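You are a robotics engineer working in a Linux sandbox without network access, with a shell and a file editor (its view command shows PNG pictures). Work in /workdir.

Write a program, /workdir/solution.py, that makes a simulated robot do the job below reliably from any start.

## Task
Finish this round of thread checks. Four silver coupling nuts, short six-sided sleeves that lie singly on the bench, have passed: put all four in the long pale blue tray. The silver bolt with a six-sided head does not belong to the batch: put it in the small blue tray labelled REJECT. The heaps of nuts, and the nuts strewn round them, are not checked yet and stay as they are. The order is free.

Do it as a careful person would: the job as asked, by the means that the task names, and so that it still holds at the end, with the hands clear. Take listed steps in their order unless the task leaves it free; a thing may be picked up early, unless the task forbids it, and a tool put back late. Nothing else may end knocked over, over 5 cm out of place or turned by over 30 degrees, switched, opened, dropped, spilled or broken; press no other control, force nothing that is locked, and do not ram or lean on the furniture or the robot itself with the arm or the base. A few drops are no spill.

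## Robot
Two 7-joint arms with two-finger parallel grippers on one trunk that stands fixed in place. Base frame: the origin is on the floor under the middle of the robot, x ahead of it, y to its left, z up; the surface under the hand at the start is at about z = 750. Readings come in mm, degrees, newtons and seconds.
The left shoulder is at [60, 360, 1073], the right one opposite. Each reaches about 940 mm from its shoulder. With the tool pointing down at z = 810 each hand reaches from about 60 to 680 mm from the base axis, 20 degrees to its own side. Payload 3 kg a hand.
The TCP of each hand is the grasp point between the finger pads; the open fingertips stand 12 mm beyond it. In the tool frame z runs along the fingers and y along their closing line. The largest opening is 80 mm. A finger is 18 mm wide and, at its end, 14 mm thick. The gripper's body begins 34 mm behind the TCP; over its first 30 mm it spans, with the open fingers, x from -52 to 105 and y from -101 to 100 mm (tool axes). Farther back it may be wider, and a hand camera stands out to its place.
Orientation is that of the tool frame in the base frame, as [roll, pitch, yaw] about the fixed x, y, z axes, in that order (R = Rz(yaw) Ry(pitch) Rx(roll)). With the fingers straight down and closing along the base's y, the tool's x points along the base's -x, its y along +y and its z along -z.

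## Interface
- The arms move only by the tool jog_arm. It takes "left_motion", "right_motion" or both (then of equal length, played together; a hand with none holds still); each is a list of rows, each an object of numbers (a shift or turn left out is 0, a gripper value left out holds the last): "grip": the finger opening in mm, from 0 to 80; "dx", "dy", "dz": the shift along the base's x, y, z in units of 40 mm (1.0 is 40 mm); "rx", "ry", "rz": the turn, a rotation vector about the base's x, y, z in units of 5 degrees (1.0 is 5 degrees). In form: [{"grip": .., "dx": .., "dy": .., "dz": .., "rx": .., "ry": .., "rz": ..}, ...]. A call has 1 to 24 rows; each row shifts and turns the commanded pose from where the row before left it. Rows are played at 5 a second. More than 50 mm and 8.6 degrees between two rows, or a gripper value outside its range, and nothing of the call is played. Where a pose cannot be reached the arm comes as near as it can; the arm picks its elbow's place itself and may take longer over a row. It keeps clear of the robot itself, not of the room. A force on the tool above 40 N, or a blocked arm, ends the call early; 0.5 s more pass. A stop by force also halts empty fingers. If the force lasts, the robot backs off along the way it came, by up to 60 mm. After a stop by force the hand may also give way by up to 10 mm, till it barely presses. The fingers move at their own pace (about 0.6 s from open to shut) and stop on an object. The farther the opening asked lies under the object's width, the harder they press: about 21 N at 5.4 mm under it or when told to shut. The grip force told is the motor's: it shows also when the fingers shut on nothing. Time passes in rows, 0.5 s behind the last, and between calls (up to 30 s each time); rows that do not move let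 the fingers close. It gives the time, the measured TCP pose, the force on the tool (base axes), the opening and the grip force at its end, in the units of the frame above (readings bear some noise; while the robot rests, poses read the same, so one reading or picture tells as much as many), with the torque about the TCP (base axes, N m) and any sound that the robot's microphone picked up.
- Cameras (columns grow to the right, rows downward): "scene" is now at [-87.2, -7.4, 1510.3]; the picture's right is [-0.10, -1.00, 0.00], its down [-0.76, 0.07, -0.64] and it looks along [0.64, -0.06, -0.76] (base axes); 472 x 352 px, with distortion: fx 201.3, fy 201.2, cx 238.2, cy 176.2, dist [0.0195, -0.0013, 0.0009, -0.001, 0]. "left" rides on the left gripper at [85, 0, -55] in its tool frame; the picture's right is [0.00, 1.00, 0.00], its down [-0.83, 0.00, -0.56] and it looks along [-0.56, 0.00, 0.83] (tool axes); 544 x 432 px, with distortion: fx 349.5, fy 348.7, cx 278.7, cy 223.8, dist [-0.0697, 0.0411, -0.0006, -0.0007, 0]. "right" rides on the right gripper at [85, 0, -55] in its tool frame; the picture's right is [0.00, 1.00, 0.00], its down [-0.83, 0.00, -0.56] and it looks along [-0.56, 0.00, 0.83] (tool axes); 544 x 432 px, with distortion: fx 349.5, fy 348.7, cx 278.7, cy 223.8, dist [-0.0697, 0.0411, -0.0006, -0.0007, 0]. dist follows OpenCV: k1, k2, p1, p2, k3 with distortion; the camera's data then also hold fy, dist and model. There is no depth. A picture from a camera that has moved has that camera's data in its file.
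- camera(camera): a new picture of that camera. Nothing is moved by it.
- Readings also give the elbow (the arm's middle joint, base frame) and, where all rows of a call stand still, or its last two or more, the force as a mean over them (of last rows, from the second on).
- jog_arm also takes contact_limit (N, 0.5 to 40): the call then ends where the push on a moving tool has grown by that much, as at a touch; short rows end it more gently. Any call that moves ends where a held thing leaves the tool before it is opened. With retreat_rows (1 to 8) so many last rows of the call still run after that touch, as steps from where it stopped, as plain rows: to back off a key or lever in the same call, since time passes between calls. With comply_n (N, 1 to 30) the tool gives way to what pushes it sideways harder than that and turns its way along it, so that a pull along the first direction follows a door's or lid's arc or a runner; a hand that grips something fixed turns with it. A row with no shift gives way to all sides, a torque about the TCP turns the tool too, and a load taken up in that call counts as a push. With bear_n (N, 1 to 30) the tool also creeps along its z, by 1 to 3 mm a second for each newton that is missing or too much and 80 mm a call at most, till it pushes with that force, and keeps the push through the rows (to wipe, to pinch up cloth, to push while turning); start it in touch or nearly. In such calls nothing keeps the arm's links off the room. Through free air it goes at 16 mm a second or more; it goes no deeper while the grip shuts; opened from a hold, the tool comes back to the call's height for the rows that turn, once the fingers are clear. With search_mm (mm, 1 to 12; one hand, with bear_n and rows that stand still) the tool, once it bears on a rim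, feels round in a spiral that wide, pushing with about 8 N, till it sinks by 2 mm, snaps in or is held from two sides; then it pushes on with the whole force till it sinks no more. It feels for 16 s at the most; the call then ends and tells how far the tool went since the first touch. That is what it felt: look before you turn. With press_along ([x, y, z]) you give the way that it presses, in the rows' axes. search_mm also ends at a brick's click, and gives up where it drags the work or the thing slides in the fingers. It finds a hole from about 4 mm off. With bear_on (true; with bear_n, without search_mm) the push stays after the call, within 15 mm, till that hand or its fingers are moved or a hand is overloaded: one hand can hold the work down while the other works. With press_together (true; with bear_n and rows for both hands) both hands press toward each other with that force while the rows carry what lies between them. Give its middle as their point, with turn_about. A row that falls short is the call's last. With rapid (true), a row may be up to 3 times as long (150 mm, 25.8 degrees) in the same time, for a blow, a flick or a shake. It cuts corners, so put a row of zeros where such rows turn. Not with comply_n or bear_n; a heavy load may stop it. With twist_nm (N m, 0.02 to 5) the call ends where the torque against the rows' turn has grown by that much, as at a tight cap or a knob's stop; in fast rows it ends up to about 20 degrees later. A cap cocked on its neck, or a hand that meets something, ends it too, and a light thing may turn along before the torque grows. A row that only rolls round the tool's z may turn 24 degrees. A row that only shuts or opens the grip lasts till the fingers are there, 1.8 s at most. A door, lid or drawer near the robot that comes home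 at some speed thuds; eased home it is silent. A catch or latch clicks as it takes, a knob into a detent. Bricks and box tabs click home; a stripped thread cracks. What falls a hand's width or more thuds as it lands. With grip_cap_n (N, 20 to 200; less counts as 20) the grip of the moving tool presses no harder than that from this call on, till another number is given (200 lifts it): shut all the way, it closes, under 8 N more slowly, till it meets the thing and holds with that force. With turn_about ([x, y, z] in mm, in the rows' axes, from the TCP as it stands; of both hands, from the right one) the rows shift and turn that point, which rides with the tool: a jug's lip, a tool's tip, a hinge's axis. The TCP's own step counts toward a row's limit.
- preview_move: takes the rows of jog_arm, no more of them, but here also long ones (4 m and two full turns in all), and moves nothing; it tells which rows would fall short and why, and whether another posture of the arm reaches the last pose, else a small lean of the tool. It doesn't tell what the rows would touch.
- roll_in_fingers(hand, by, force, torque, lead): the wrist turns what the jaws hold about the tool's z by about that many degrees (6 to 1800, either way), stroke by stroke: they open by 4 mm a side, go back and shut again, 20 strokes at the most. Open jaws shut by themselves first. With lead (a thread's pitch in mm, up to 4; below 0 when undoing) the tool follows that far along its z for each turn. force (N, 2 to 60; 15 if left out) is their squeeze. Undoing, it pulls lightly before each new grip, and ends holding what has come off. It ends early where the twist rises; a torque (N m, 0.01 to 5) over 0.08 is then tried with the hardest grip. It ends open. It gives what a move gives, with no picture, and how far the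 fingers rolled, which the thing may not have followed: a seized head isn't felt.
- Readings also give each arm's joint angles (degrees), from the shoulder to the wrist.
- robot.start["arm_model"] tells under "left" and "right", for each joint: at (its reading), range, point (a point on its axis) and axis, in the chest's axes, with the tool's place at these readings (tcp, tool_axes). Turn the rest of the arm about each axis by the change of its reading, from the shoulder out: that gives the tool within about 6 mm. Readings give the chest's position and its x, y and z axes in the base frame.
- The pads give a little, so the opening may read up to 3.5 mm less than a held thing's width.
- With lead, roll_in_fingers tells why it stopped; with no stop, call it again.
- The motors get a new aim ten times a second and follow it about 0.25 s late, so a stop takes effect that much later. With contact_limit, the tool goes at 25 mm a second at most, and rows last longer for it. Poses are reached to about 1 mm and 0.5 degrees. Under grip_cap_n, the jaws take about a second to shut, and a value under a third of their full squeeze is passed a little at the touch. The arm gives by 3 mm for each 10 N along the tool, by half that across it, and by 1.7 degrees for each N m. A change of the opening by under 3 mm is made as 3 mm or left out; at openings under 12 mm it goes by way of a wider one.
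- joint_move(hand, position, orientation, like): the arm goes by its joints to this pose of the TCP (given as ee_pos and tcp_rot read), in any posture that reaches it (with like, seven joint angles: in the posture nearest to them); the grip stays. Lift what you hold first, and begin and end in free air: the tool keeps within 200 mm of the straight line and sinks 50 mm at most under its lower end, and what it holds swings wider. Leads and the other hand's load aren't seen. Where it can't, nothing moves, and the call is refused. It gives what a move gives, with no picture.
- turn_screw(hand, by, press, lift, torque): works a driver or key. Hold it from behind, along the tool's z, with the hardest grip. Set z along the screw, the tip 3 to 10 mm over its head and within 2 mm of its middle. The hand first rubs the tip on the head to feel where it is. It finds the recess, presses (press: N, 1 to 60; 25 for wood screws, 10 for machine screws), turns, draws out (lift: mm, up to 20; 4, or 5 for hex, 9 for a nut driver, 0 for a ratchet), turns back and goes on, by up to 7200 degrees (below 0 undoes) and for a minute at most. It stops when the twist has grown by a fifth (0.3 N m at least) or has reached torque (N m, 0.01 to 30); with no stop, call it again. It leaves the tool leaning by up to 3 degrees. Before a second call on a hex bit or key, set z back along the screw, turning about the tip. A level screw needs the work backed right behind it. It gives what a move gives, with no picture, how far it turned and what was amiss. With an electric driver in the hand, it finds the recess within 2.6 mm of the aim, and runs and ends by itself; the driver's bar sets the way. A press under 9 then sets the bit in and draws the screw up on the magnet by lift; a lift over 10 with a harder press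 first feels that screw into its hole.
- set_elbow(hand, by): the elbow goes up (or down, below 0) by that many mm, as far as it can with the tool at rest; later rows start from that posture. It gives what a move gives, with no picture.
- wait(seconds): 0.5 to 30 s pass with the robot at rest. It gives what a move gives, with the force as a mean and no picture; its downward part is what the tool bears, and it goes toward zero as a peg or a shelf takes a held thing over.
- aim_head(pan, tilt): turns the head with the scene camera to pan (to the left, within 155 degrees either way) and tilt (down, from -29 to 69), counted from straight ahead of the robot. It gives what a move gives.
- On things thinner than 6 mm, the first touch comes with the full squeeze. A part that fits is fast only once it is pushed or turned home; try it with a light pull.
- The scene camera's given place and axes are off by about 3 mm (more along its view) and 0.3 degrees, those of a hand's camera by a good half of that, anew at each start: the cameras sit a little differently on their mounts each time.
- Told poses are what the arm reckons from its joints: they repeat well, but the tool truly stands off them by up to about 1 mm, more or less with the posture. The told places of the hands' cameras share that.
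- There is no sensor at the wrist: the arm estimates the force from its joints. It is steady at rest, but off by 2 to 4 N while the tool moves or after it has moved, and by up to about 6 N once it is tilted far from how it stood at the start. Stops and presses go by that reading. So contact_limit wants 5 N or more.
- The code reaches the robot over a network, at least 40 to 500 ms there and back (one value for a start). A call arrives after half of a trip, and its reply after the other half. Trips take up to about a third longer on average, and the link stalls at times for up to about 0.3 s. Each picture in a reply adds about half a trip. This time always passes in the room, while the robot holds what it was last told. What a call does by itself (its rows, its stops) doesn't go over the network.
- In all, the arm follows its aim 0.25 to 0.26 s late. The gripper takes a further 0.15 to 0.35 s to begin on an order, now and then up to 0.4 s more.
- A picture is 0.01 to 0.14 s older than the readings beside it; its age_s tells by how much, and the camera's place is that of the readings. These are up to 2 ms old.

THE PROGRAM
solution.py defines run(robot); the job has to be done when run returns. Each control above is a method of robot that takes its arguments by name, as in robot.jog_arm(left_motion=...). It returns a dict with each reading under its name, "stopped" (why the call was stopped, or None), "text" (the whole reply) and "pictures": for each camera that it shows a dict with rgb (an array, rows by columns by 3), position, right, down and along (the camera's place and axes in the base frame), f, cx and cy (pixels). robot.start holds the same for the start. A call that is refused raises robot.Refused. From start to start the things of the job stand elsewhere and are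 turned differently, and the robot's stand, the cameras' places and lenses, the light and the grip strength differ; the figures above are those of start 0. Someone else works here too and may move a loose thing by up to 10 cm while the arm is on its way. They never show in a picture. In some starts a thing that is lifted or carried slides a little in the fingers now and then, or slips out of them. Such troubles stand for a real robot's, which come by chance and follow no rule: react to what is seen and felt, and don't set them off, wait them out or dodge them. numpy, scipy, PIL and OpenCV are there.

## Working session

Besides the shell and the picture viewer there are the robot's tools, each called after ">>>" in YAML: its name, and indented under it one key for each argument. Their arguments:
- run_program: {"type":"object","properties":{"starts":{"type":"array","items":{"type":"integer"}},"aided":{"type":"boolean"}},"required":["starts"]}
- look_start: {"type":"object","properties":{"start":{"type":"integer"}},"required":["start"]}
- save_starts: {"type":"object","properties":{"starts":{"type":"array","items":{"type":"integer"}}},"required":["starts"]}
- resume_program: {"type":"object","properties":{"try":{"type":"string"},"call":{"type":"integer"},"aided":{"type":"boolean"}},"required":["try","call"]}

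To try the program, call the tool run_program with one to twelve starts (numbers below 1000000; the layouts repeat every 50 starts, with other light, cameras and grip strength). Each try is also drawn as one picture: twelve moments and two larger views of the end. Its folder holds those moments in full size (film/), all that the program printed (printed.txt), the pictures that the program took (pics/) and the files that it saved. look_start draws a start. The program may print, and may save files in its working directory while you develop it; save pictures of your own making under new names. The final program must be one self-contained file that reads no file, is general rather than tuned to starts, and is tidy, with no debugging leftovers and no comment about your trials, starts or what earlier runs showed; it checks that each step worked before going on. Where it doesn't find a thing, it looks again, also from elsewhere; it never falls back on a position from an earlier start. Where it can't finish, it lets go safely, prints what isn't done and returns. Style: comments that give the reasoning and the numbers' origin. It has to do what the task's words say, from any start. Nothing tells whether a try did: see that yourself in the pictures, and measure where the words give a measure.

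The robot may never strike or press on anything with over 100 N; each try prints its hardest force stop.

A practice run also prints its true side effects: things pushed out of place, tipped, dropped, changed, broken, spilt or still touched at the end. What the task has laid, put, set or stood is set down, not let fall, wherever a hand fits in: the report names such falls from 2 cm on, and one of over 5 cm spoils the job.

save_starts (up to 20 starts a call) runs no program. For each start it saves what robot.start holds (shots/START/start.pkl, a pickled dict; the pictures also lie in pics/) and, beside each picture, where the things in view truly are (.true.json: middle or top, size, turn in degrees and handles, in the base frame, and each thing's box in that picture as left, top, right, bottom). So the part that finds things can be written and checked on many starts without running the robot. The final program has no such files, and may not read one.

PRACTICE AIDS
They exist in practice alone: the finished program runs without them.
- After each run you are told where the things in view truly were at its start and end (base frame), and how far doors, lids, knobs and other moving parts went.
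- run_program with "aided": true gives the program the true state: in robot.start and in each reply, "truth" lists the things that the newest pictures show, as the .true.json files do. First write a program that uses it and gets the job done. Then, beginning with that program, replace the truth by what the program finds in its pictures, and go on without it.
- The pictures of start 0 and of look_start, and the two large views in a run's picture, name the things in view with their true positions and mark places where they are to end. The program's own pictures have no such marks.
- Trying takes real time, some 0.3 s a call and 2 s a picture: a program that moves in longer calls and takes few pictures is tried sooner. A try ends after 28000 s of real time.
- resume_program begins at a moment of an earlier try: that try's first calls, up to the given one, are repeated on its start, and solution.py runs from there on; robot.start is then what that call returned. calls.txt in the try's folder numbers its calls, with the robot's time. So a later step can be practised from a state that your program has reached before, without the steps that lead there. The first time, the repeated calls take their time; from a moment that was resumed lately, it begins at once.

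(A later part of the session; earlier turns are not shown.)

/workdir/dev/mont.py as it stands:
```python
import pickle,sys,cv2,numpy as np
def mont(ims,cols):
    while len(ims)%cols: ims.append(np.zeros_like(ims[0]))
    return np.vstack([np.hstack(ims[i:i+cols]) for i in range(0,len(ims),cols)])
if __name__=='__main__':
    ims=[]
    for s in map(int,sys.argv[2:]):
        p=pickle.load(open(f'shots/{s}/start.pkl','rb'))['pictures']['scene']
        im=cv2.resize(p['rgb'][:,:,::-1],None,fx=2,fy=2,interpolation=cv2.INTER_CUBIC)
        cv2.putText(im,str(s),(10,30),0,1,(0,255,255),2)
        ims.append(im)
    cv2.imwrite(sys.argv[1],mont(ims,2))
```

View /workdir/dev/m.png

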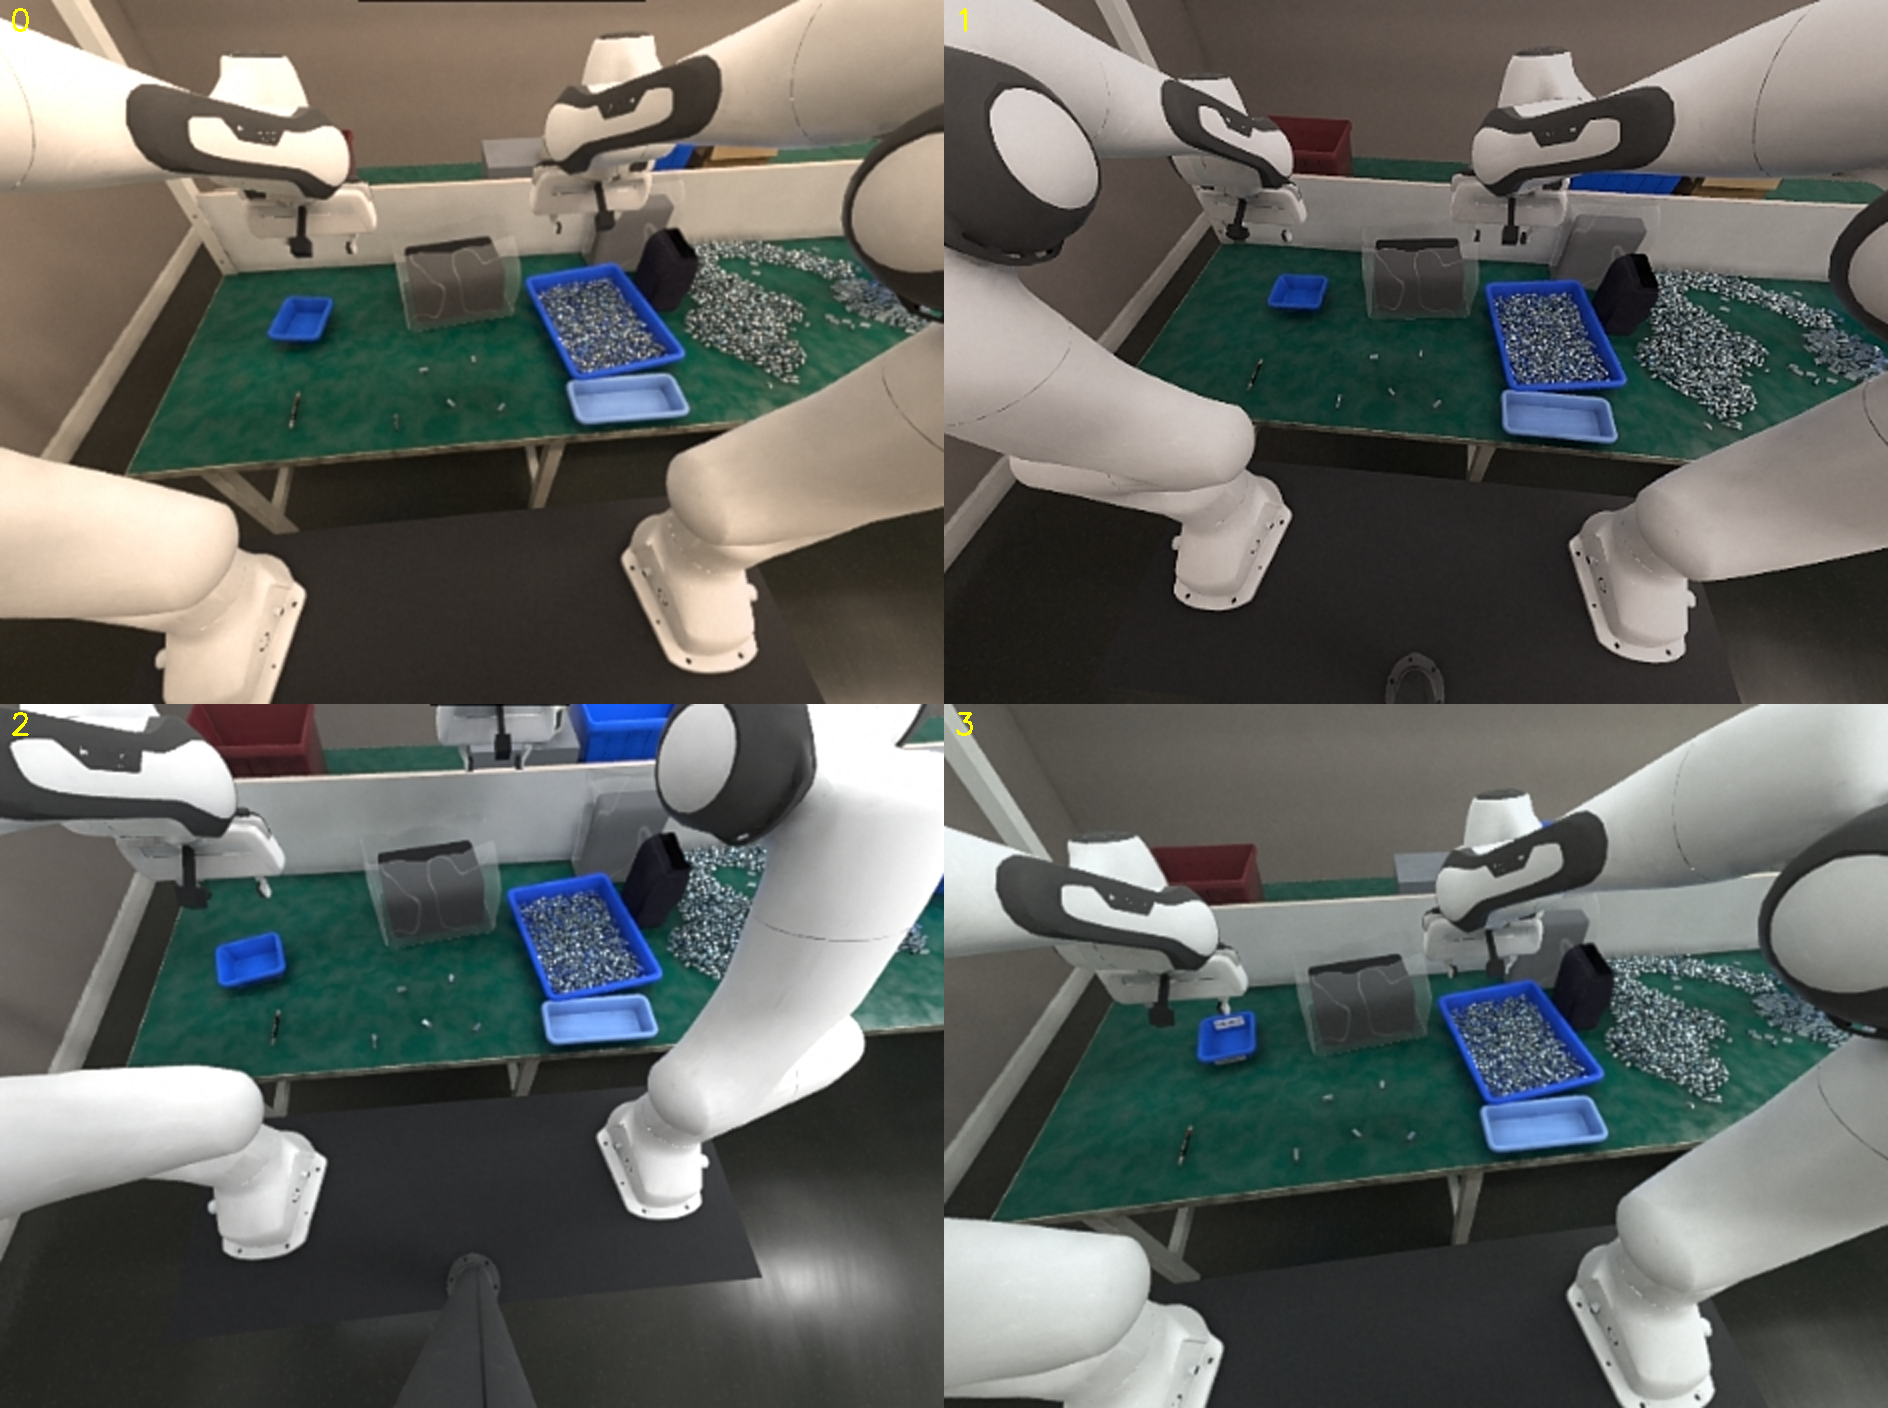

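```bash
cd /workdir && cat > solution.py <<'E'
import numpy as np, pickle, time
from scipy.spatial.transform import Rotation as Rot

def down(yaw):
    return Rot.from_euler('xyz',[180,0,180+yaw],degrees=True)

class B:
    def __init__(s,robot):
        s.r=robot; s.last=robot.start; s.log=[]
    def pose(s,h):
        return np.array(s.last[h+'_ee_pos']),Rot.from_euler('xyz',s.last[h+'_tcp_rot'],degrees=True)
    def rows(s,h,p,R,grip=None,step=40,n=None):
        p0,R0=s.pose(h)
        d=np.array(p,float)-p0; w=np.degrees((R*R0.inv()).as_rotvec())
        n=n or int(max(1,np.ceil(np.linalg.norm(d)/step),np.ceil(np.linalg.norm(w)/8)))
        row=dict(dx=d[0]/40/n,dy=d[1]/40/n,dz=d[2]/40/n,rx=w[0]/5/n,ry=w[1]/5/n,rz=w[2]/5/n)
        if grip is not None: row['grip']=grip
        return [dict(row) for _ in range(n)]
    def move(s,h,p,R,grip=None,step=40,**k):
        s.last=s.r.jog_arm(**{h+'_motion':s.rows(h,p,R,grip,step)},**k)
        print('move',h,np.round(p,1),'->',s.last[h+'_ee_pos'],s.last[h+'_tcp_rot'],s.last['stopped'],s.last[h+'_ft_force'],s.last[h+'_width'],s.last[h+'_grip_force'],s.last['time_s'],list(s.last.get('pictures',{})))
    def pic(s,c,tag):
        r=s.r.camera(camera=c)
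        s.log.append((tag,r)); return r

def run(robot):
    b=B(robot)
    b.move('left',[330,250,1090],down(0))
    print(b.last['text'])
    b.move('right',[330,-120,1090],down(0))
    r1=b.pic('left','survey'); r2=b.pic('right','survey'); b.pic('scene','survey')
    print(r1['text'], r1.keys())
    T={}
    for t in r1['truth']+r2['truth'] if isinstance(r1['truth'],list) else r1['truth']['things']+r2['truth']['things']:
        T[tuple(t['centre'])]=t
    for t in T.values(): print(t)
    nuts=sorted([t for t in T.values() if t['name']=='coupling nut'],key=lambda t:t['centre'][1])
    bolt=[t for t in T.values() if 'bolt' in t['name']][0]
    rej=[t for t in T.values() if 'reject' in t['name']][0]
    pale=[t for t in T.values() if 'pale' in t['name']][0]
    c=bolt['centre']
    b.move('left',[c[0],c[1],900],down(0)); b.pic('left','bolt900')
    b.move('left',[c[0],c[1],820],down(0),grip=30); b.pic('left','bolt820')
    b.move('left',[c[0],c[1],770],down(0),step=20)
    b.move('left',[c[0],c[1],758],down(0),step=1,contact_limit=5)
    print(b.last['text'])
    p=b.pose('left')[0]
    b.move('left',[c[0],c[1],763.5],down(0))
    b.pic('left','boltdown')
    b.move('left',[c[0],c[1],763.5],down(0),grip=0)
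    b.move('left',[c[0],c[1],830],down(0),step=20); b.pic('left','boltheld')
    c=rej['centre']
    b.move('left',[c[0],c[1],900],down(0)); b.pic('left','rej900')
    b.move('left',[c[0],c[1],790],down(0),step=20)
    b.move('left',[c[0],c[1],760],down(0),step=1.5,contact_limit=5)
    print(b.last['text'])
    p=b.pose('left')[0]
    b.move('left',p+[0,0,1],down(0),grip=25)
    b.move('left',[c[0],c[1],900],down(0),step=20); b.pic('left','rej900b')
    b.move('left',[400,400,1050],down(0))
    for t in nuts[:2]:
        c=t['centre']; yaw=(t['yaw']+90+90)%180-90
        b.move('right',[c[0],c[1],900],down(0)); b.pic('right','nut900')
        b.move('right',[c[0],c[1],820],down(yaw),grip=30); b.pic('right','nut820')
        b.move('right',[c[0],c[1],763.5],down(yaw),step=15)
        b.pic('right','nutdown')
        b.move('right',[c[0],c[1],763.5],down(yaw),grip=0)
        b.move('right',[c[0],c[1],830],down(yaw),step=20); b.pic('right','nutheld')
        c=pale['centre']
        b.move('right',[c[0],c[1]+150,850],down(0)); b.pic('right','pale850')
        b.move('right',[c[0],c[1]+(40 if t is nuts[0] else 0),850],down(0));
        p=b.pose('right')[0]
        b.move('right',[p[0],p[1],790],down(0),step=20)
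        b.move('right',[p[0],p[1],760],down(0),step=1.5,contact_limit=5)
        p=b.pose('right')[0]
        b.move('right',p+[0,0,1],down(0),grip=25)
        b.move('right',[p[0],p[1],900],down(0),step=20); b.pic('right','pale900')
    pickle.dump([(t,{k:v for k,v in r.items()}) for t,r in b.log],open('log.pkl','wb'))
E
```

```text
(no output)
```

>>> run_program:
  starts: [3]
  aided: true

```text
start 3: the program ran to its end; ended at 80 s after 58 calls; force stops 0; side effects: none; picture: runs/004_start3/film.png
truly, at the start (base frame, mm): coupling nut middle [520.0, 0.0, 754.0], turned -90.0 degrees; pale blue tray middle [362.0, -315.0, 770.0], turned -90.0 degrees; coupling nut middle [500.0, 120.0, 754.0], turned 10.0 degrees; reject tray middle [690.0, 355.0, 772.0], turned -81.0 degrees; thread gauge middle [419.0, 400.0, 754.0], turned -90.0 degrees; shallow parts tray middle [605.0, -322.0, 775.0], turned 9.0 degrees; wide clear plastic bag middle [750.0, 30.0, 835.0]; wide black foam block middle [750.0, 30.0, 819.0], turned -82.0 degrees; black fabric pouch middle [703.0, -518.0, 838.0]
truly, at the end (base frame, mm): coupling nut middle [361.0, -314.0, 758.0], turned -90.0 degrees; pale blue tray middle [362.0, -315.0, 770.0], turned -90.0 degrees; coupling nut middle [363.0, -274.0, 758.0], turned 90.0 degrees; 30 mm hex bolt middle [690.0, 355.0, 757.0], turned -92.0 degrees; reject tray middle [691.0, 355.0, 772.0], turned -81.0 degrees; shallow parts tray middle [605.0, -322.0, 775.0], turned 9.0 degrees; thread gauge middle [419.0, 400.0, 754.0], turned -90.0 degrees; black fabric pouch middle [703.0, -518.0, 838.0]
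 140.2] None [0.0, -0.9, 0.2] 9.4 21.0 41.7 []
move right [380. -50. 830.] -> [380.6, -50.5, 829.9] [-179.7, 0.1, 139.7] None [-0.7, -1.4, -1.2] 9.4 21.4 43.2 []
move right [ 362. -165.  850.] -> [361.7, -165.1, 850.5] [179.8, -0.1, 179.9] None [0.0, -0.3, -0.8] 9.4 21.1 45.6 []
move right [ 362. -275.  850.] -> [361.0, -275.1, 850.5] [179.9, 0.3, -179.9] None [-0.7, 0.6, -1.0] 9.4 21.1 47.2 []
move right [ 361.  -275.1  790. ] -> [361.7, -274.4, 789.7] [-179.9, 0.1, -179.9] None [-1.2, -0.5, -0.8] 9.4 21.4 48.8 []
move right [ 361.  -275.1  760. ] -> [362.3, -274.5, 766.5] [-179.9, 0.0, -179.9] stopped in row 18 (right hand): the force on the tool changed by as much as was asked; the commanded pose now lies on the row's line, as far along as the tool got [-0.5, -0.4, -0.5] 9.4 20.9 53.0 []
move right [ 362.3 -274.5  767.5] -> [362.3, -274.5, 767.8] [-179.9, 0.0, -179.9] None [-0.2, -0.1, -0.9] 25.6 0.1 54.4 []
move right [ 362.3 -274.5  900. ] -> [361.2, -274.7, 899.8] [180.0, -0.3, -179.9] None [-0.7, -0.5, -1.8] 25.6 0.0 56.5 []
move right [520.   0. 900.] -> [521.4, 0.2, 899.6] [-179.9, 0.0, 179.9] None [-0.1, 0.1, -0.2] 25.6 0.1 59.2 []
move right [520.   0. 820.] -> [519.3, -0.1, 821.0] [179.9, 0.1, 179.9] None [-0.5, -1.2, -0.2] 30.2 0.0 60.6 []
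move right [520.    0.  763.5] -> [520.6, -0.4, 762.2] [179.9, 0.1, 179.9] None [-0.9, -1.2, 0.5] 30.2 0.1 62.5 []
move right [520.    0.  763.5] -> [519.6, 0.5, 764.1] [179.9, 0.1, 179.9] None [-0.5, -1.5, -0.6] 9.4 21.4 64.2 []
move right [520.   0. 830.] -> [520.2, -0.7, 829.6] [-179.8, -0.3, -179.6] None [-0.7, -0.3, -1.6] 9.4 20.7 65.7 []
move right [ 362. -165.  850.] -> [362.2, -165.4, 850.3] [180.0, 0.0, 180.0] None [0.6, -1.1, -0.8] 9.4 22.1 67.9 []
move right [ 362. -315.  850.] -> [361.7, -314.4, 850.1] [179.7, -0.1, 179.6] None [-1.0, -0.1, -0.7] 9.4 21.0 69.8 []
move right [ 361.7 -314.4  790. ] -> [362.2, -313.9, 790.0] [180.0, 0.0, -179.7] None [-0.5, -0.3, -1.5] 9.4 20.8 71.3 []
move right [ 361.7 -314.4  760. ] -> [361.7, -314.7, 767.3] [180.0, 0.0, -179.8] stopped in row 19 (right hand): the force on the tool changed by as much as was asked; the commanded pose now lies on the row's line, as far along as the tool got [-0.2, -0.4, 0.6] 9.4 21.2 75.7 []
move right [ 361.7 -314.7  768.3] -> [361.9, -314.6, 768.0] [180.0, 0.0, 179.7] None [-1.0, -1.1, -0.4] 25.6 0.2 77.2 []
move right [ 361.7 -314.7  900. ] -> [361.3, -314.8, 900.1] [-180.0, 0.2, -179.7] None [-1.2, -0.4, -1.5] 25.6 0.0 79.3 []
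```

```bash
cd /workdir && ls runs/004_start3 runs/004_start3/pics | head -80; head -c 7000 runs/004_start3/printed.txt
```

```text
runs/004_start3:
calls.txt
film
film.png
log.pkl
pics
printed.txt
solution.py

runs/004_start3/pics:
000_left.json
000_left.png
000_right.json
000_right.png
000_scene.json
000_scene.png
003_left.json
003_left.png
004_right.json
004_right.png
005_scene.json
005_scene.png
007_left.json
007_left.png
009_left.json
009_left.png
014_left.json
014_left.png
018_left.json
018_left.png
020_left.json
020_left.png
027_left.json
027_left.png
031_right.json
031_right.png
033_right.json
033_right.png
036_right.json
036_right.png
039_right.json
039_right.png
042_right.json
042_right.png
049_right.json
049_right.png
052_right.json
052_right.png
054_right.json
054_right.png
056_right.json
056_right.png
060_right.json
060_right.png
062_right.json
062_right.png
070_right.json
070_right.png
move left [ 330  250 1090] -> [330.1, 250.5, 1089.1] [179.9, 0.1, -180.0] None [0.1, 1.4, -0.5] 79.9 0.1 1.9 []
time_s: 1.9
left_ee_pos: [330.1, 250.5, 1089.1]
left_tcp_rot: [179.9, 0.1, -180.0]
left_ft_force: [0.1, 1.4, -0.5]
left_torque: [-0.28, -0.05, -0.28]
left_width: 79.9
left_grip_force: 0.1
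left_joint angles: [10.6, -50.4, 9.9, 158.1, 7.9, 71.9, 14.5]
left_elbow: [-130.9, 380.9, 1337.1]
right_ee_pos: [541.5, -196.1, 1040.9]
right_tcp_rot: [-180.0, -0.1, 179.9]
right_ft_force: [-0.5, -0.9, -0.5]
right_torque: [0.03, 0.08, 0.01]
right_width: 79.9
right_grip_force: 0.0
right_joint angles: [13.6, -4.7, 5.1, 128.7, 0.5, 56.0, 18.5]
right_elbow: [113.0, -339.9, 1394.9]
left joints allow a turn about the tool's z of: [290.0, -150.0]
chest position: [0.1, -0.0, 1072.8]
chest axes: [[1.0, 0.0001, -0.0004], [-0.0001, 1.0, 0.0001], [0.0004, -0.0001, 1.0]]
head pan, tilt: [-7.2, 48.0]
move right [ 330 -120 1090] -> [329.9, -119.8, 1089.9] [-179.9, 0.2, 179.9] None [-0.4, -1.0, -0.7] 79.9 0.1 3.8 []
taken dict_keys(['stopped', 'text', 'taken', 'truth', 'pictures'])
{'name': 'coupling nut', 'centre': [520.0, 0.0, 754.0], 'size': [10.0, 9.0, 20.0], 'yaw': -90.0, 'tilt': 90, 'foot_top_z': [750.0, 759.0]}
{'name': 'pale blue tray', 'centre': [362.0, -315.0, 770.0], 'size': [241.0, 108.0, 40.0], 'yaw': -90.0, 'tilt': 0, 'foot_top_z': [750.0, 790.0]}
{'name': 'coupling nut', 'centre': [400.0, 60.0, 754.0], 'size': [10.0, 9.0, 20.0], 'yaw': -50.0, 'tilt': 90, 'foot_top_z': [750.0, 759.0]}
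{'name': 'coupling nut', 'centre': [500.0, 120.0, 754.0], 'size': [10.0, 9.0, 20.0], 'yaw': 10.0, 'tilt': 90, 'foot_top_z': [750.0, 759.0]}
{'name': 'coupling nut', 'centre': [380.0, -50.0, 754.0], 'size': [10.0, 9.0, 20.0], 'yaw': 50.0, 'tilt': 90, 'foot_top_z': [750.0, 759.0]}
{'name': '30 mm hex bolt', 'centre': [363.0, 179.0, 754.0], 'size': [10.0, 12.0, 34.0], 'yaw': -90.0, 'tilt': 94, 'foot_top_z': [745.0, 763.0]}
{'name': 'reject tray', 'centre': [690.0, 355.0, 772.0], 'size': [126.0, 146.0, 45.0], 'yaw': -81.0, 'tilt': 0, 'foot_top_z': [750.0, 795.0]}
{'name': 'thread gauge', 'centre': [419.0, 400.0, 754.0], 'size': [10.0, 9.0, 89.0], 'yaw': -90.0, 'tilt': 90, 'foot_top_z': [750.0, 759.0]}
move left [363. 179. 900.] -> [362.8, 178.9, 901.3] [-180.0, 0.1, 179.9] None [-1.1, 1.5, 0.4] 79.9 0.0 6.7 []
move left [363. 179. 820.] -> [362.8, 179.3, 819.7] [179.8, 0.2, -180.0] None [-0.4, 1.4, 0.9] 29.5 0.0 8.8 []
move left [363. 179. 770.] -> [363.6, 178.8, 769.6] [-179.9, -0.1, 180.0] None [-1.3, 2.0, 3.1] 29.5 0.1 10.5 []
move left [363. 179. 758.] -> [362.5, 178.7, 762.1] [-179.9, 0.0, -179.9] stopped in row 10 (left hand): the force on the tool changed by as much as was asked; the commanded pose now lies on the row's line, as far along as the tool got [0.7, 1.3, 2.1] 29.5 0.0 13.1 []
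time_s: 13.1
left_ee_pos: [362.5, 178.7, 762.1]
left_tcp_rot: [-179.9, 0.0, -179.9]
left_ft_force: [0.7, 1.3, 2.1]
left_torque: [-0.31, 0.08, -0.07]
left_width: 29.5
left_grip_force: 0.0
left_joint angles: [19.3, 17.7, 4.5, 160.0, -28.6, 2.6, 52.2]
left_elbow: [222.1, 296.1, 1348.9]
right_ee_pos: [330.0, -119.8, 1090.2]
right_tcp_rot: [180.0, 0.0, 179.9]
right_ft_force: [-1.4, -0.4, -1.4]
right_torque: [0.0, 0.22, 0.12]
right_width: 79.9
right_grip_force: 0.0
right_joint angles: [24.2, -35.7, 15.6, 148.5, 9.9, 66.5, 33.0]
right_elbow: [-59.0, -389.1, 1376.0]
left joints allow a turn about the tool's z of: [290.0, -140.0]
chest position: [-0.3, 0.1, 1072.8]
chest axes: [[1.0, 0.0, 0.0], [0.0, 1.0, 0.0], [0.0, 0.0, 1.0]]
head pan, tilt: [-7.2, 48.0]
stopped in row 10 (left hand): the force on the tool changed by as much as was asked; the commanded pose now lies on the row's line, as far along as the tool got
move left [363.  179.  763.5] -> [362.5, 178.7, 763.0] [-179.9, 0.0, -179.9] None [0.0, 1.8, 0.3] 29.5 0.0 14.1 []
move left [363.  179.  763.5] -> [363.5, 179.4, 763.8] [179.6, 0.0, -180.0] None [-0.7, 1.9, 1.6] 4.7 20.6 15.8 []
move left [363. 179. 830.] -> [363.0, 179.4, 830.3] [-179.9, 0.1, -179.9] None [-0.2, -0.2, 1.1] 4.7 20.6 17.3 []
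move left [690. 355. 900.] -> [690.2, 355.3, 900.8] [-179.8, -0.2, 180.0] None [-1.3, -1.6, 0.3] 4.7 20.9 20.4 []
move left [690. 355. 790.] -> [690.4, 354.1, 788.8] [179.8, 0.2, 180.0] None [-0.3, -0.3, 2.8] 4.7 20.9 22.6 []
move left [690. 355. 760.] -> [691.0, 354.6, 766.8] [-179.8, -0.1, -179.9] stopped in row 20 (left hand): the force on the tool changed by as much as was asked; the commanded pose now lies on the row's line, as far along as the tool got [-1.1, 1.4, 3.4] 4.7 21.1 27.3 []
time_s: 27.3
left_ee_pos: [691.0, 354.6, 766.8]
left_tcp_rot: [-179.8, -0.1, -179.9]
left_ft_force: [-1.1, 1.4, 3.4]
left_torque: [-0.27, -0.15, -0.26]
left_width: 4.7
left_grip_force: 21.1
left_joint angles: [-9.5, 41.9, 10.0, 106.6, -12.0, 32.7, 8.2]
left_elbow: [330.0, 391.0, 1254.1]
right_ee_pos: [330.0, -119.8, 1090.2]
right_tcp_rot: [180.0, 0.0, 179.9]
right_ft_force: [-0.8, -0.4, -1.6]
right_torque: [-0.17, 0.33, 0.08]
right_width: 79.9
right_grip_force: 0.1
right_joint angles: [24.2, -35.7, 15.6, 148.5, 9.9, 66.5, 33.0]
right_elbow: [-59.0, -389.2, 1376.1]
left joints allow a turn about the tool's z of: [240.0, -150.0]
chest position: [-0.3, 0.1, 1072.8]
chest axes: [[1.0, 0.0, 0.0], [0.0, 1.0, 0.0], [0.0, 0.0, 1.0]]
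head pan, tilt: [-7.2, 48.0]
stopped in row 20 (left hand): the force on the tool changed by as much as was asked; the commanded pose now lies on the row's line, as far along as the tool got
move left [691.  354.6 767.8] -> [689.9, 354.2, 768.0] [179.9, -0.1, 179.7] None [-1.4, 1.6, 1.7] 24.8 0.0 28.7 []
move left [690. 355. 900.] -> [690.4, 355.1, 900.2] [179.9, -0.1, 179.7] None [-0.2, 2.0, 0.9] 24.8 0.1 31.0 []
move left [ 400  400 1050] -> [399.6, 399.4, 1049.1] [-179.8, 0.1, -179.8] None [1.5, -0.4, 1.4] 24.8 0.1 34.0 []
move right [380. -50. 900.] -> [380.5, -49.6, 900.2] [-179.9, -0.1, 180.0] None [-0.1, -1.3, -0.8] 79.9 0.1 35.9 []
move right [380. -50. 820.] -> [379.9, -50.4, 819.9] [179.9, 0.3, 139.6] None [-0.9, -1.6, -0.2] 29.9 0.0 38.1 []
move right [380.  -50.  763.5] -> [379.5, -50.7, 763.3] [-180.0, -0.2, 140.3] None [0.2, -0.6, 0.8] 29.9 0.0 40.0 []
move right [380.  -50.  763.5] -> [379.8, -49.8, 763.3] [-180.0, -0.2, 140.2] None [0.0, -0.9, 0.2] 9.4 21.0 41.7 []
move right [380. -50. 830.] -> [380.6, -50.5, 829.9] [-179.7, 0.1, 139.7] None [-0.7, -1.4, -1.2] 9.4 21.4 43.2 []
move right [ 362. -165.  850.] -> [361.7, -165.1, 850.5] [179.8, -0.1, 179.9] None [0.0, -0.3, -0.8] 9.4 21.1 45.6 []
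move right [ 362. -275.  850.] -> [361.0, -275.1, 850.5] [179.9, 0.3, -179.9] None [-0.7, 0.6, -1.0] 9.4 21.1 47.2 []
move right [ 361.  -275.1  790. ] -> [361.7, -274.4, 789.7] [-179.9, 0.1, -179.9] None [-1.2, -0.5, -0.8] 9.4 21.4 48.8 []
move right [ 361.  -275.1  760. ] -> [362.3, -274.5, 766.5] [-179.9, 0.0, -179.9] stopped in row 18 (right hand): the force on the tool changed by as much as was asked; the commanded pose now lies on the row's line, as fa
```

```bash
cd /workdir && python3 - <<'E'
import pickle,cv2,sys,glob
sys.path.insert(0,'dev')
from mont import mont
f=glob.glob('runs/004_start3/**/log.pkl',recursive=True)[0]
L=pickle.load(open(f,'rb'))
ims=[]
for t,r in L:
    c,p=list(r['pictures'].items())[0]
    if c=='scene': continue
    im=p['rgb'][:,:,::-1].copy(); cv2.putText(im,t,(10,30),0,1,(0,255,255),2); ims.append(im)
print(len(ims))
cv2.imwrite('dev/m.png',mont(ims[:9],3))
cv2.imwrite('dev/m2.png',mont(ims[9:18],3))
E
```

```text
20
```

View /workdir/dev/m.png

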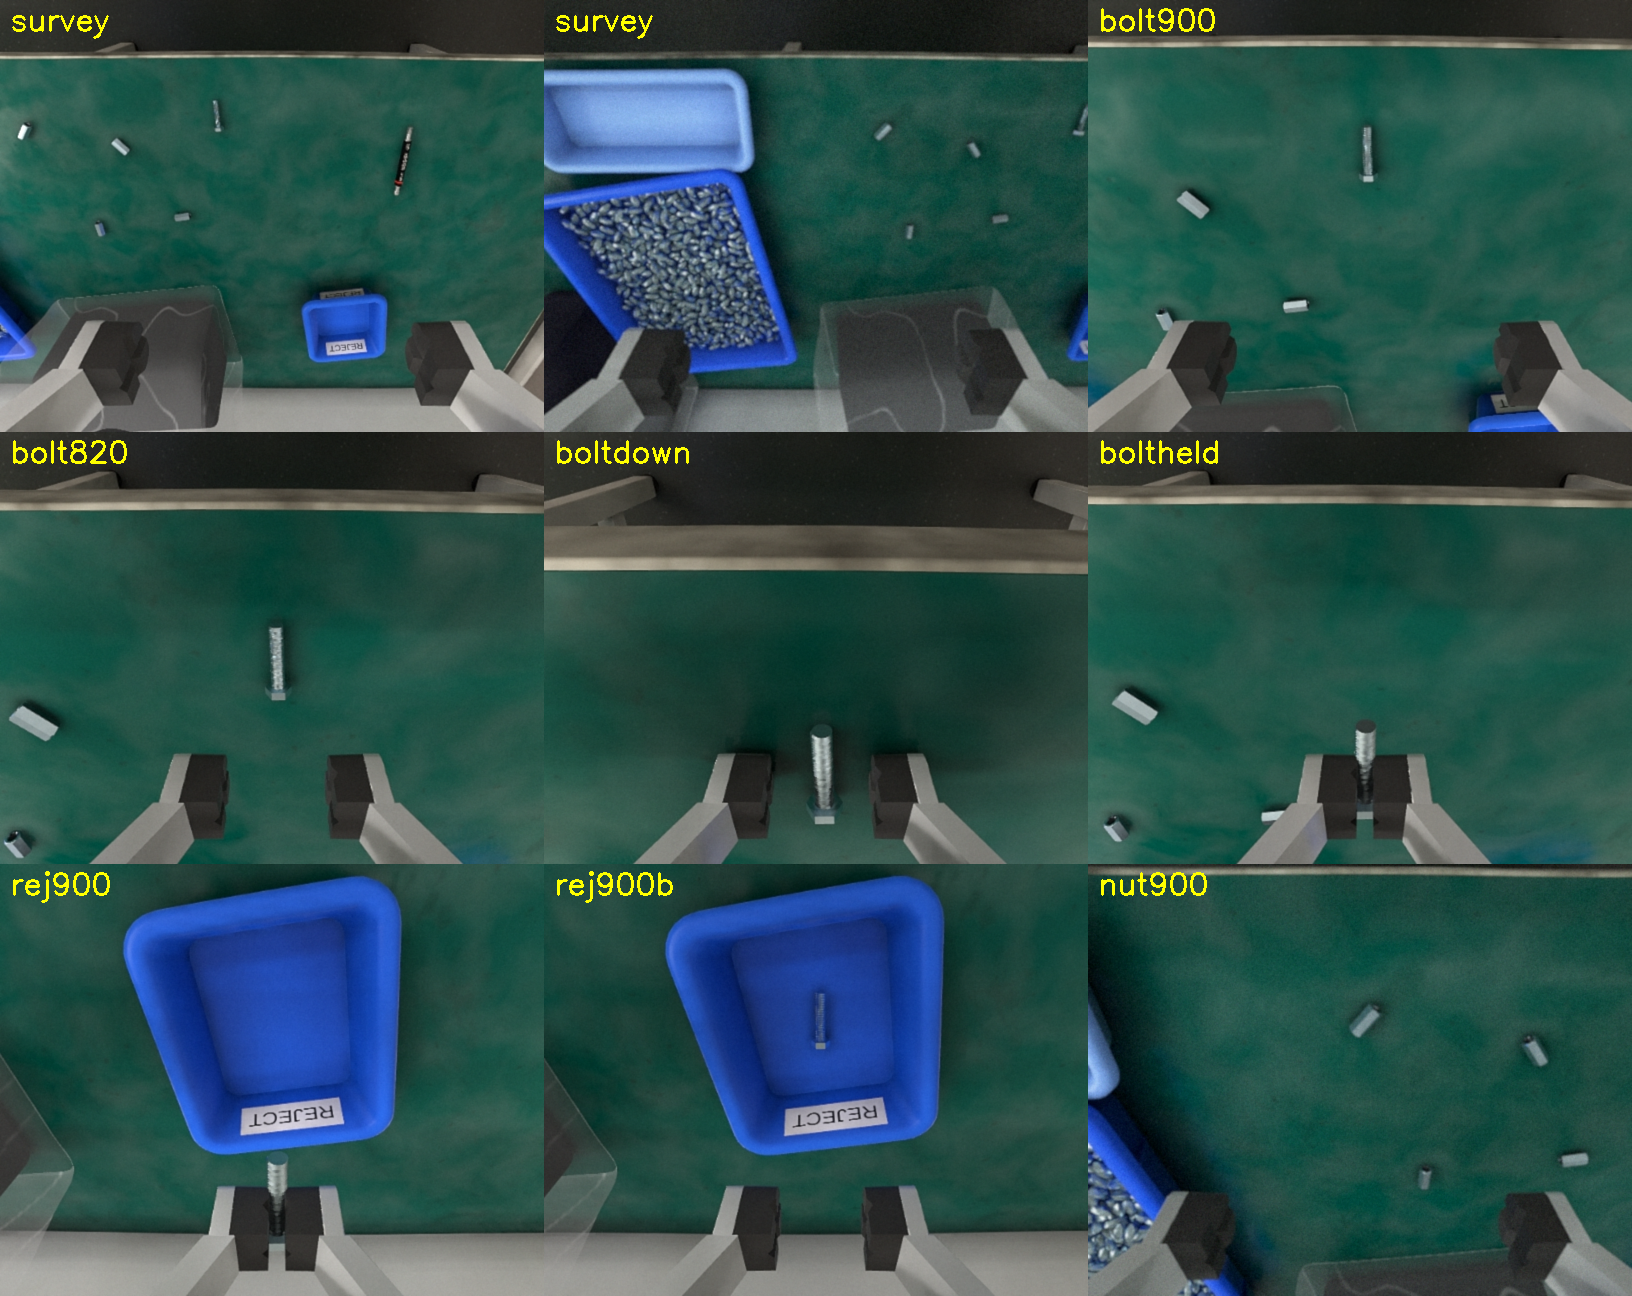

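View /workdir/dev/m2.png

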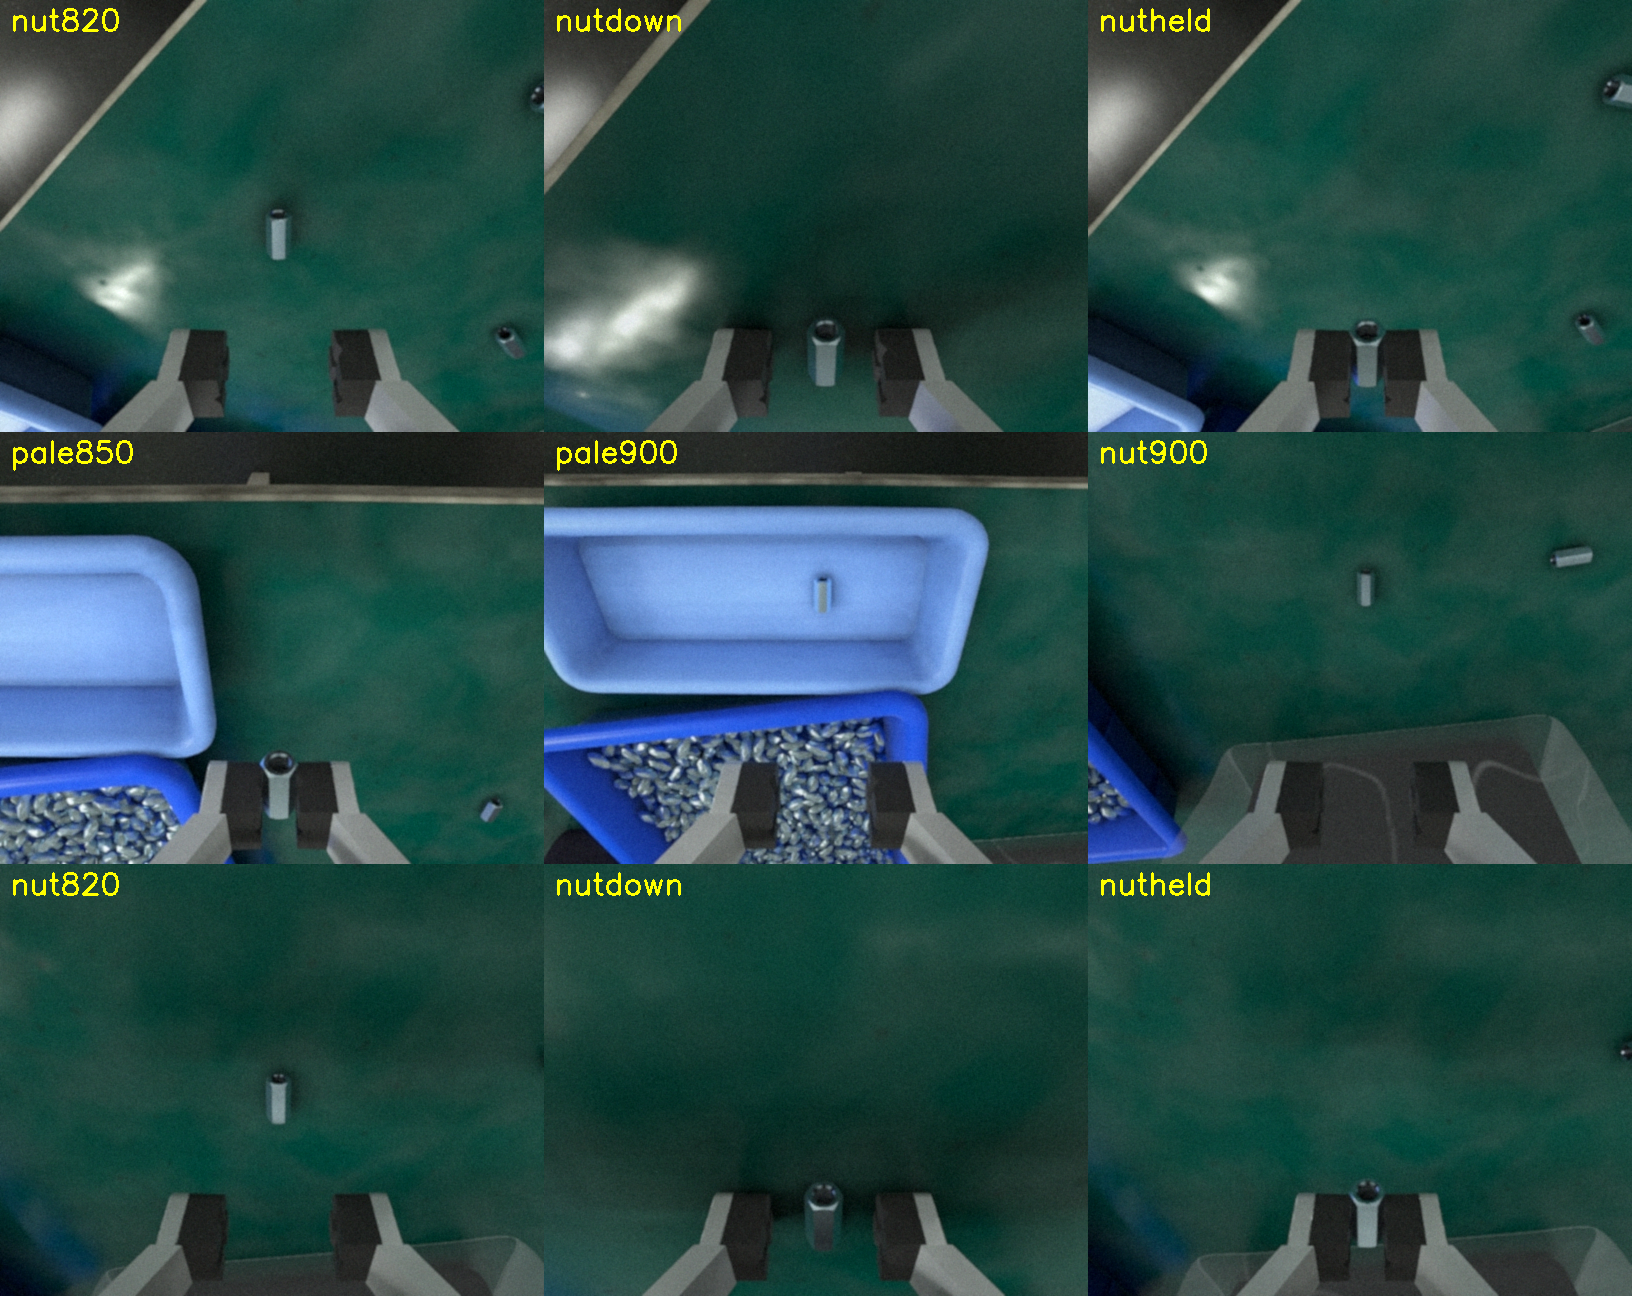

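```bash
cd /workdir && df -h . | tail -1 && python3 - <<'E'
import json
for s in range(20,30):
    T={}
    for c in ['scene','left','right']:
        for t in json.load(open(f'shots/{s}/pics/000_{c}.true.json'))['things']:
            T[t['name']]=t
    print(s,T['pale blue tray']['centre'],T['pale blue tray']['yaw'],T['reject tray']['centre'],T['reject tray']['yaw'])
E
cat > solution.py <<'E'
import numpy as np, pickle, cv2
from scipy.spatial.transform import Rotation as Rot

def down(yaw):
    return Rot.from_euler('xyz',[180,0,180+yaw],degrees=True)

class B:
    def __init__(s,robot):
        s.r=robot; s.last=robot.start; s.log=[]
    def pose(s,h):
        return np.array(s.last[h+'_ee_pos']),Rot.from_euler('xyz',s.last[h+'_tcp_rot'],degrees=True)
    def rows(s,h,p,R,grip=None,step=40,n=None):
        p0,R0=s.pose(h)
        d=np.array(p,float)-p0; w=np.degrees((R*R0.inv()).as_rotvec())
        n=n or int(max(1,np.ceil(np.linalg.norm(d)/step),np.ceil(np.linalg.norm(w)/8)))
        n=min(n,24)
        row=dict(dx=d[0]/40/n,dy=d[1]/40/n,dz=d[2]/40/n,rx=w[0]/5/n,ry=w[1]/5/n,rz=w[2]/5/n)
        if grip is not None: row['grip']=grip
        return [dict(row) for _ in range(n)]
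    def move(s,h,p,R,grip=None,step=40,**k):
        s.last=s.r.jog_arm(**{h+'_motion':s.rows(h,p,R,grip,step)},**k)
        e=np.linalg.norm(s.pose(h)[0]-p)
        if (s.last['stopped'] and 'contact_limit' not in k) or (e>4 and 'contact_limit' not in k):
            print('  move',h,np.round(p,1),'->',s.last[h+'_ee_pos'],s.last[h+'_tcp_rot'],s.last['stopped'],s.last[h+'_width'],s.last['time_s'],s.last['text'].split('\n')[-1][:200])
        return s.last['stopped']
    def pic(s,c,tag):
        r=s.r.camera(camera=c)
        p=dict(r['pictures'][c]); p['rgb']=cv2.imencode('.png',p['rgb'])[1].tobytes()
        s.log.append(dict(tag=tag,cam=c,pic=p,truth=r['truth'],state={k:v for k,v in s.last.items() if k.startswith(c)},t=s.last['time_s']))
        return r['truth']

def near(T,name,c):
    L=[t for t in T if name in t['name']]
    return min(L,key=lambda t:np.hypot(t['centre'][0]-c[0],t['centre'][1]-c[1])) if L else None

def run(robot):
    b=B(robot)
    try: job(b)
    finally: pickle.dump(b.log,open('log.pkl','wb'))

def survey(b,tag):
    T={}
    for yl,yr in ((180,-300),(400,-80)):
        b.move('right',[330,min(yr,-200),1060],down(0),grip=80)
        b.move('left',[330,yl,1060],down(0),grip=80)
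        b.move('right',[330,yr,1060],down(0),grip=80)
        for h in ('left','right'):
            for t in b.pic(h,tag): T[tuple(t['centre'])]=t
    return list(T.values())

def job(b):
    T=survey(b,'survey')
    nuts=sorted([t for t in T if t['name']=='coupling nut'],key=lambda t:t['centre'][1])
    bolt=near(T,'bolt',(0,0)); rej=near(T,'reject',(0,0)); pale=near(T,'pale',(0,0))
    print('nuts',[t['centre'] for t in nuts],'bolt',bolt['centre'],'rej',rej['centre'],'pale',pale['centre'])
    b.move('right',[350,-350,1000],down(0))
    todo=[('left',bolt,rej,0)]+[('right',t,pale,o) for t,o in zip(nuts,(-51,-17,17,51))]
    for h,t,tray,off in todo:
        for attempt in range(5):
            c=t['centre']; yaw=(t['yaw']+90+90)%180-90
            b.move(h,[c[0],c[1],850],down(yaw),grip=30)
            t2=near(b.pic(h,'hover'),t['name'],c)
            if t2 is None or np.hypot(*np.subtract(t2['centre'],c)[:2])>3:
                print('MOVED at hover',t['name'],c,t['yaw'],t2 and (t2['centre'],t2['yaw']),b.last['time_s'])
                b.move(h,[c[0]-60,c[1],980],down(0))
                t=near(b.pic(h,'high'),t['name'],c); print('  now',t['centre'],t['yaw'],t['tilt']); continue
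            b.move(h,[c[0],c[1],773],down(yaw),step=20)
            b.move(h,[c[0],c[1],758],down(yaw),step=1.2,contact_limit=5)
            z=b.pose(h)[0][2]
            t2=near(b.pic(h,'down'),t['name'],c)
            if t2 is None or np.hypot(*np.subtract(t2['centre'],c)[:2])>3: print('MOVED at down',t['name'],c,t2 and t2['centre'])
            b.move(h,[c[0],c[1],z+.5],down(yaw),grip=0)
            print(t['name'],'touch',z,'width',b.last[h+'_width'],b.last['time_s'])
            zc=tray['foot_top_z'][1]+12+7
            st=b.move(h,[c[0],c[1],zc],down(yaw),step=15)
            b.pic(h,'held')
            g=np.array(tray['centre'][:2])+[0,off]
            if not st and tray is pale: st=b.move(h,[g[0],pale['centre'][1]+170,zc],down(0),step=35)
            if not st: st=b.move(h,[g[0],g[1],zc],down(0),step=35)
            if st or b.last[h+'_width']<2:
                print('LOST',b.last['text'].split('\n')[-2:],b.last[h+'_ee_pos'],b.last[h+'_width'])
                p=b.pose(h)[0]
                b.move(h,[p[0]-30,p[1],950],down(0),grip=30)
                t=near(b.pic(h,'high'),t['name'],p); print('  now',t['centre'],t['yaw'],t['tilt'])
                if np.hypot(*np.subtract(t['centre'],tray['centre'])[:2])<60: break
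                continue
            t2=near(b.pic(h,'overtray'),tray['name'],g)
            if t2 is not None and np.hypot(*np.subtract(t2['centre'],tray['centre'])[:2])>4:
                print('TRAY MOVED',tray['centre'],t2['centre'],t2['yaw']); tray.update(t2)
                g=np.array(tray['centre'][:2])+[0,off]
                b.move(h,[g[0],g[1],zc],down(0),step=35)
            b.move(h,[g[0],g[1],780],down(0),step=15)
            b.move(h,[g[0],g[1],760],down(0),step=1.3,contact_limit=5)
            p=b.pose(h)[0]; print('  set down at',p,b.last[h+'_width'],b.last['stopped'][:70] if b.last['stopped'] else None)
            b.move(h,p+[0,0,.5],down(0),grip=19)
            b.move(h,[p[0],p[1],820],down(0),step=20)
            b.move(h,[tray['centre'][0],tray['centre'][1],900],down(0),grip=80)
            b.pic(h,'after')
            break
        if h=='left': b.move('left',[350,450,1000],down(0))
        else:
            p=b.pose(h)[0]; b.move(h,[p[0],p[1]+150,900],down(0))
    b.move('right',[330,-200,1060],down(0))
    b.move('left',[330,250,1060],down(0))
    b.pic('left','final'); b.pic('right','final')
E
```

```text
/dev/vda        252G  1.5G   80G   2% /
20 [312.0, -265.0, 770.0] -90.0 [555.0, 351.0, 772.0] 158.0
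21 [362.0, -315.0, 770.0] -90.0 [613.0, 393.0, 772.0] 5.0
22 [412.0, -315.0, 770.0] -90.0 [647.0, 348.0, 772.0] -174.0
23 [412.0, -265.0, 770.0] -90.0 [746.0, 349.0, 772.0] -62.0
24 [362.0, -315.0, 770.0] -90.0 [535.0, 301.0, 772.0] 173.0
25 [312.0, -265.0, 770.0] -90.0 [628.0, 371.0, 772.0] -81.0
26 [362.0, -365.0, 770.0] -90.0 [657.0, 270.0, 772.0] -83.0
27 [312.0, -365.0, 770.0] -90.0 [431.0, 223.0, 772.0] 4.0
28 [312.0, -315.0, 770.0] -90.0 [651.0, 400.0, 772.0] 144.0
29 [362.0, -365.0, 770.0] -90.0 [615.0, 391.0, 772.0] -109.0
```

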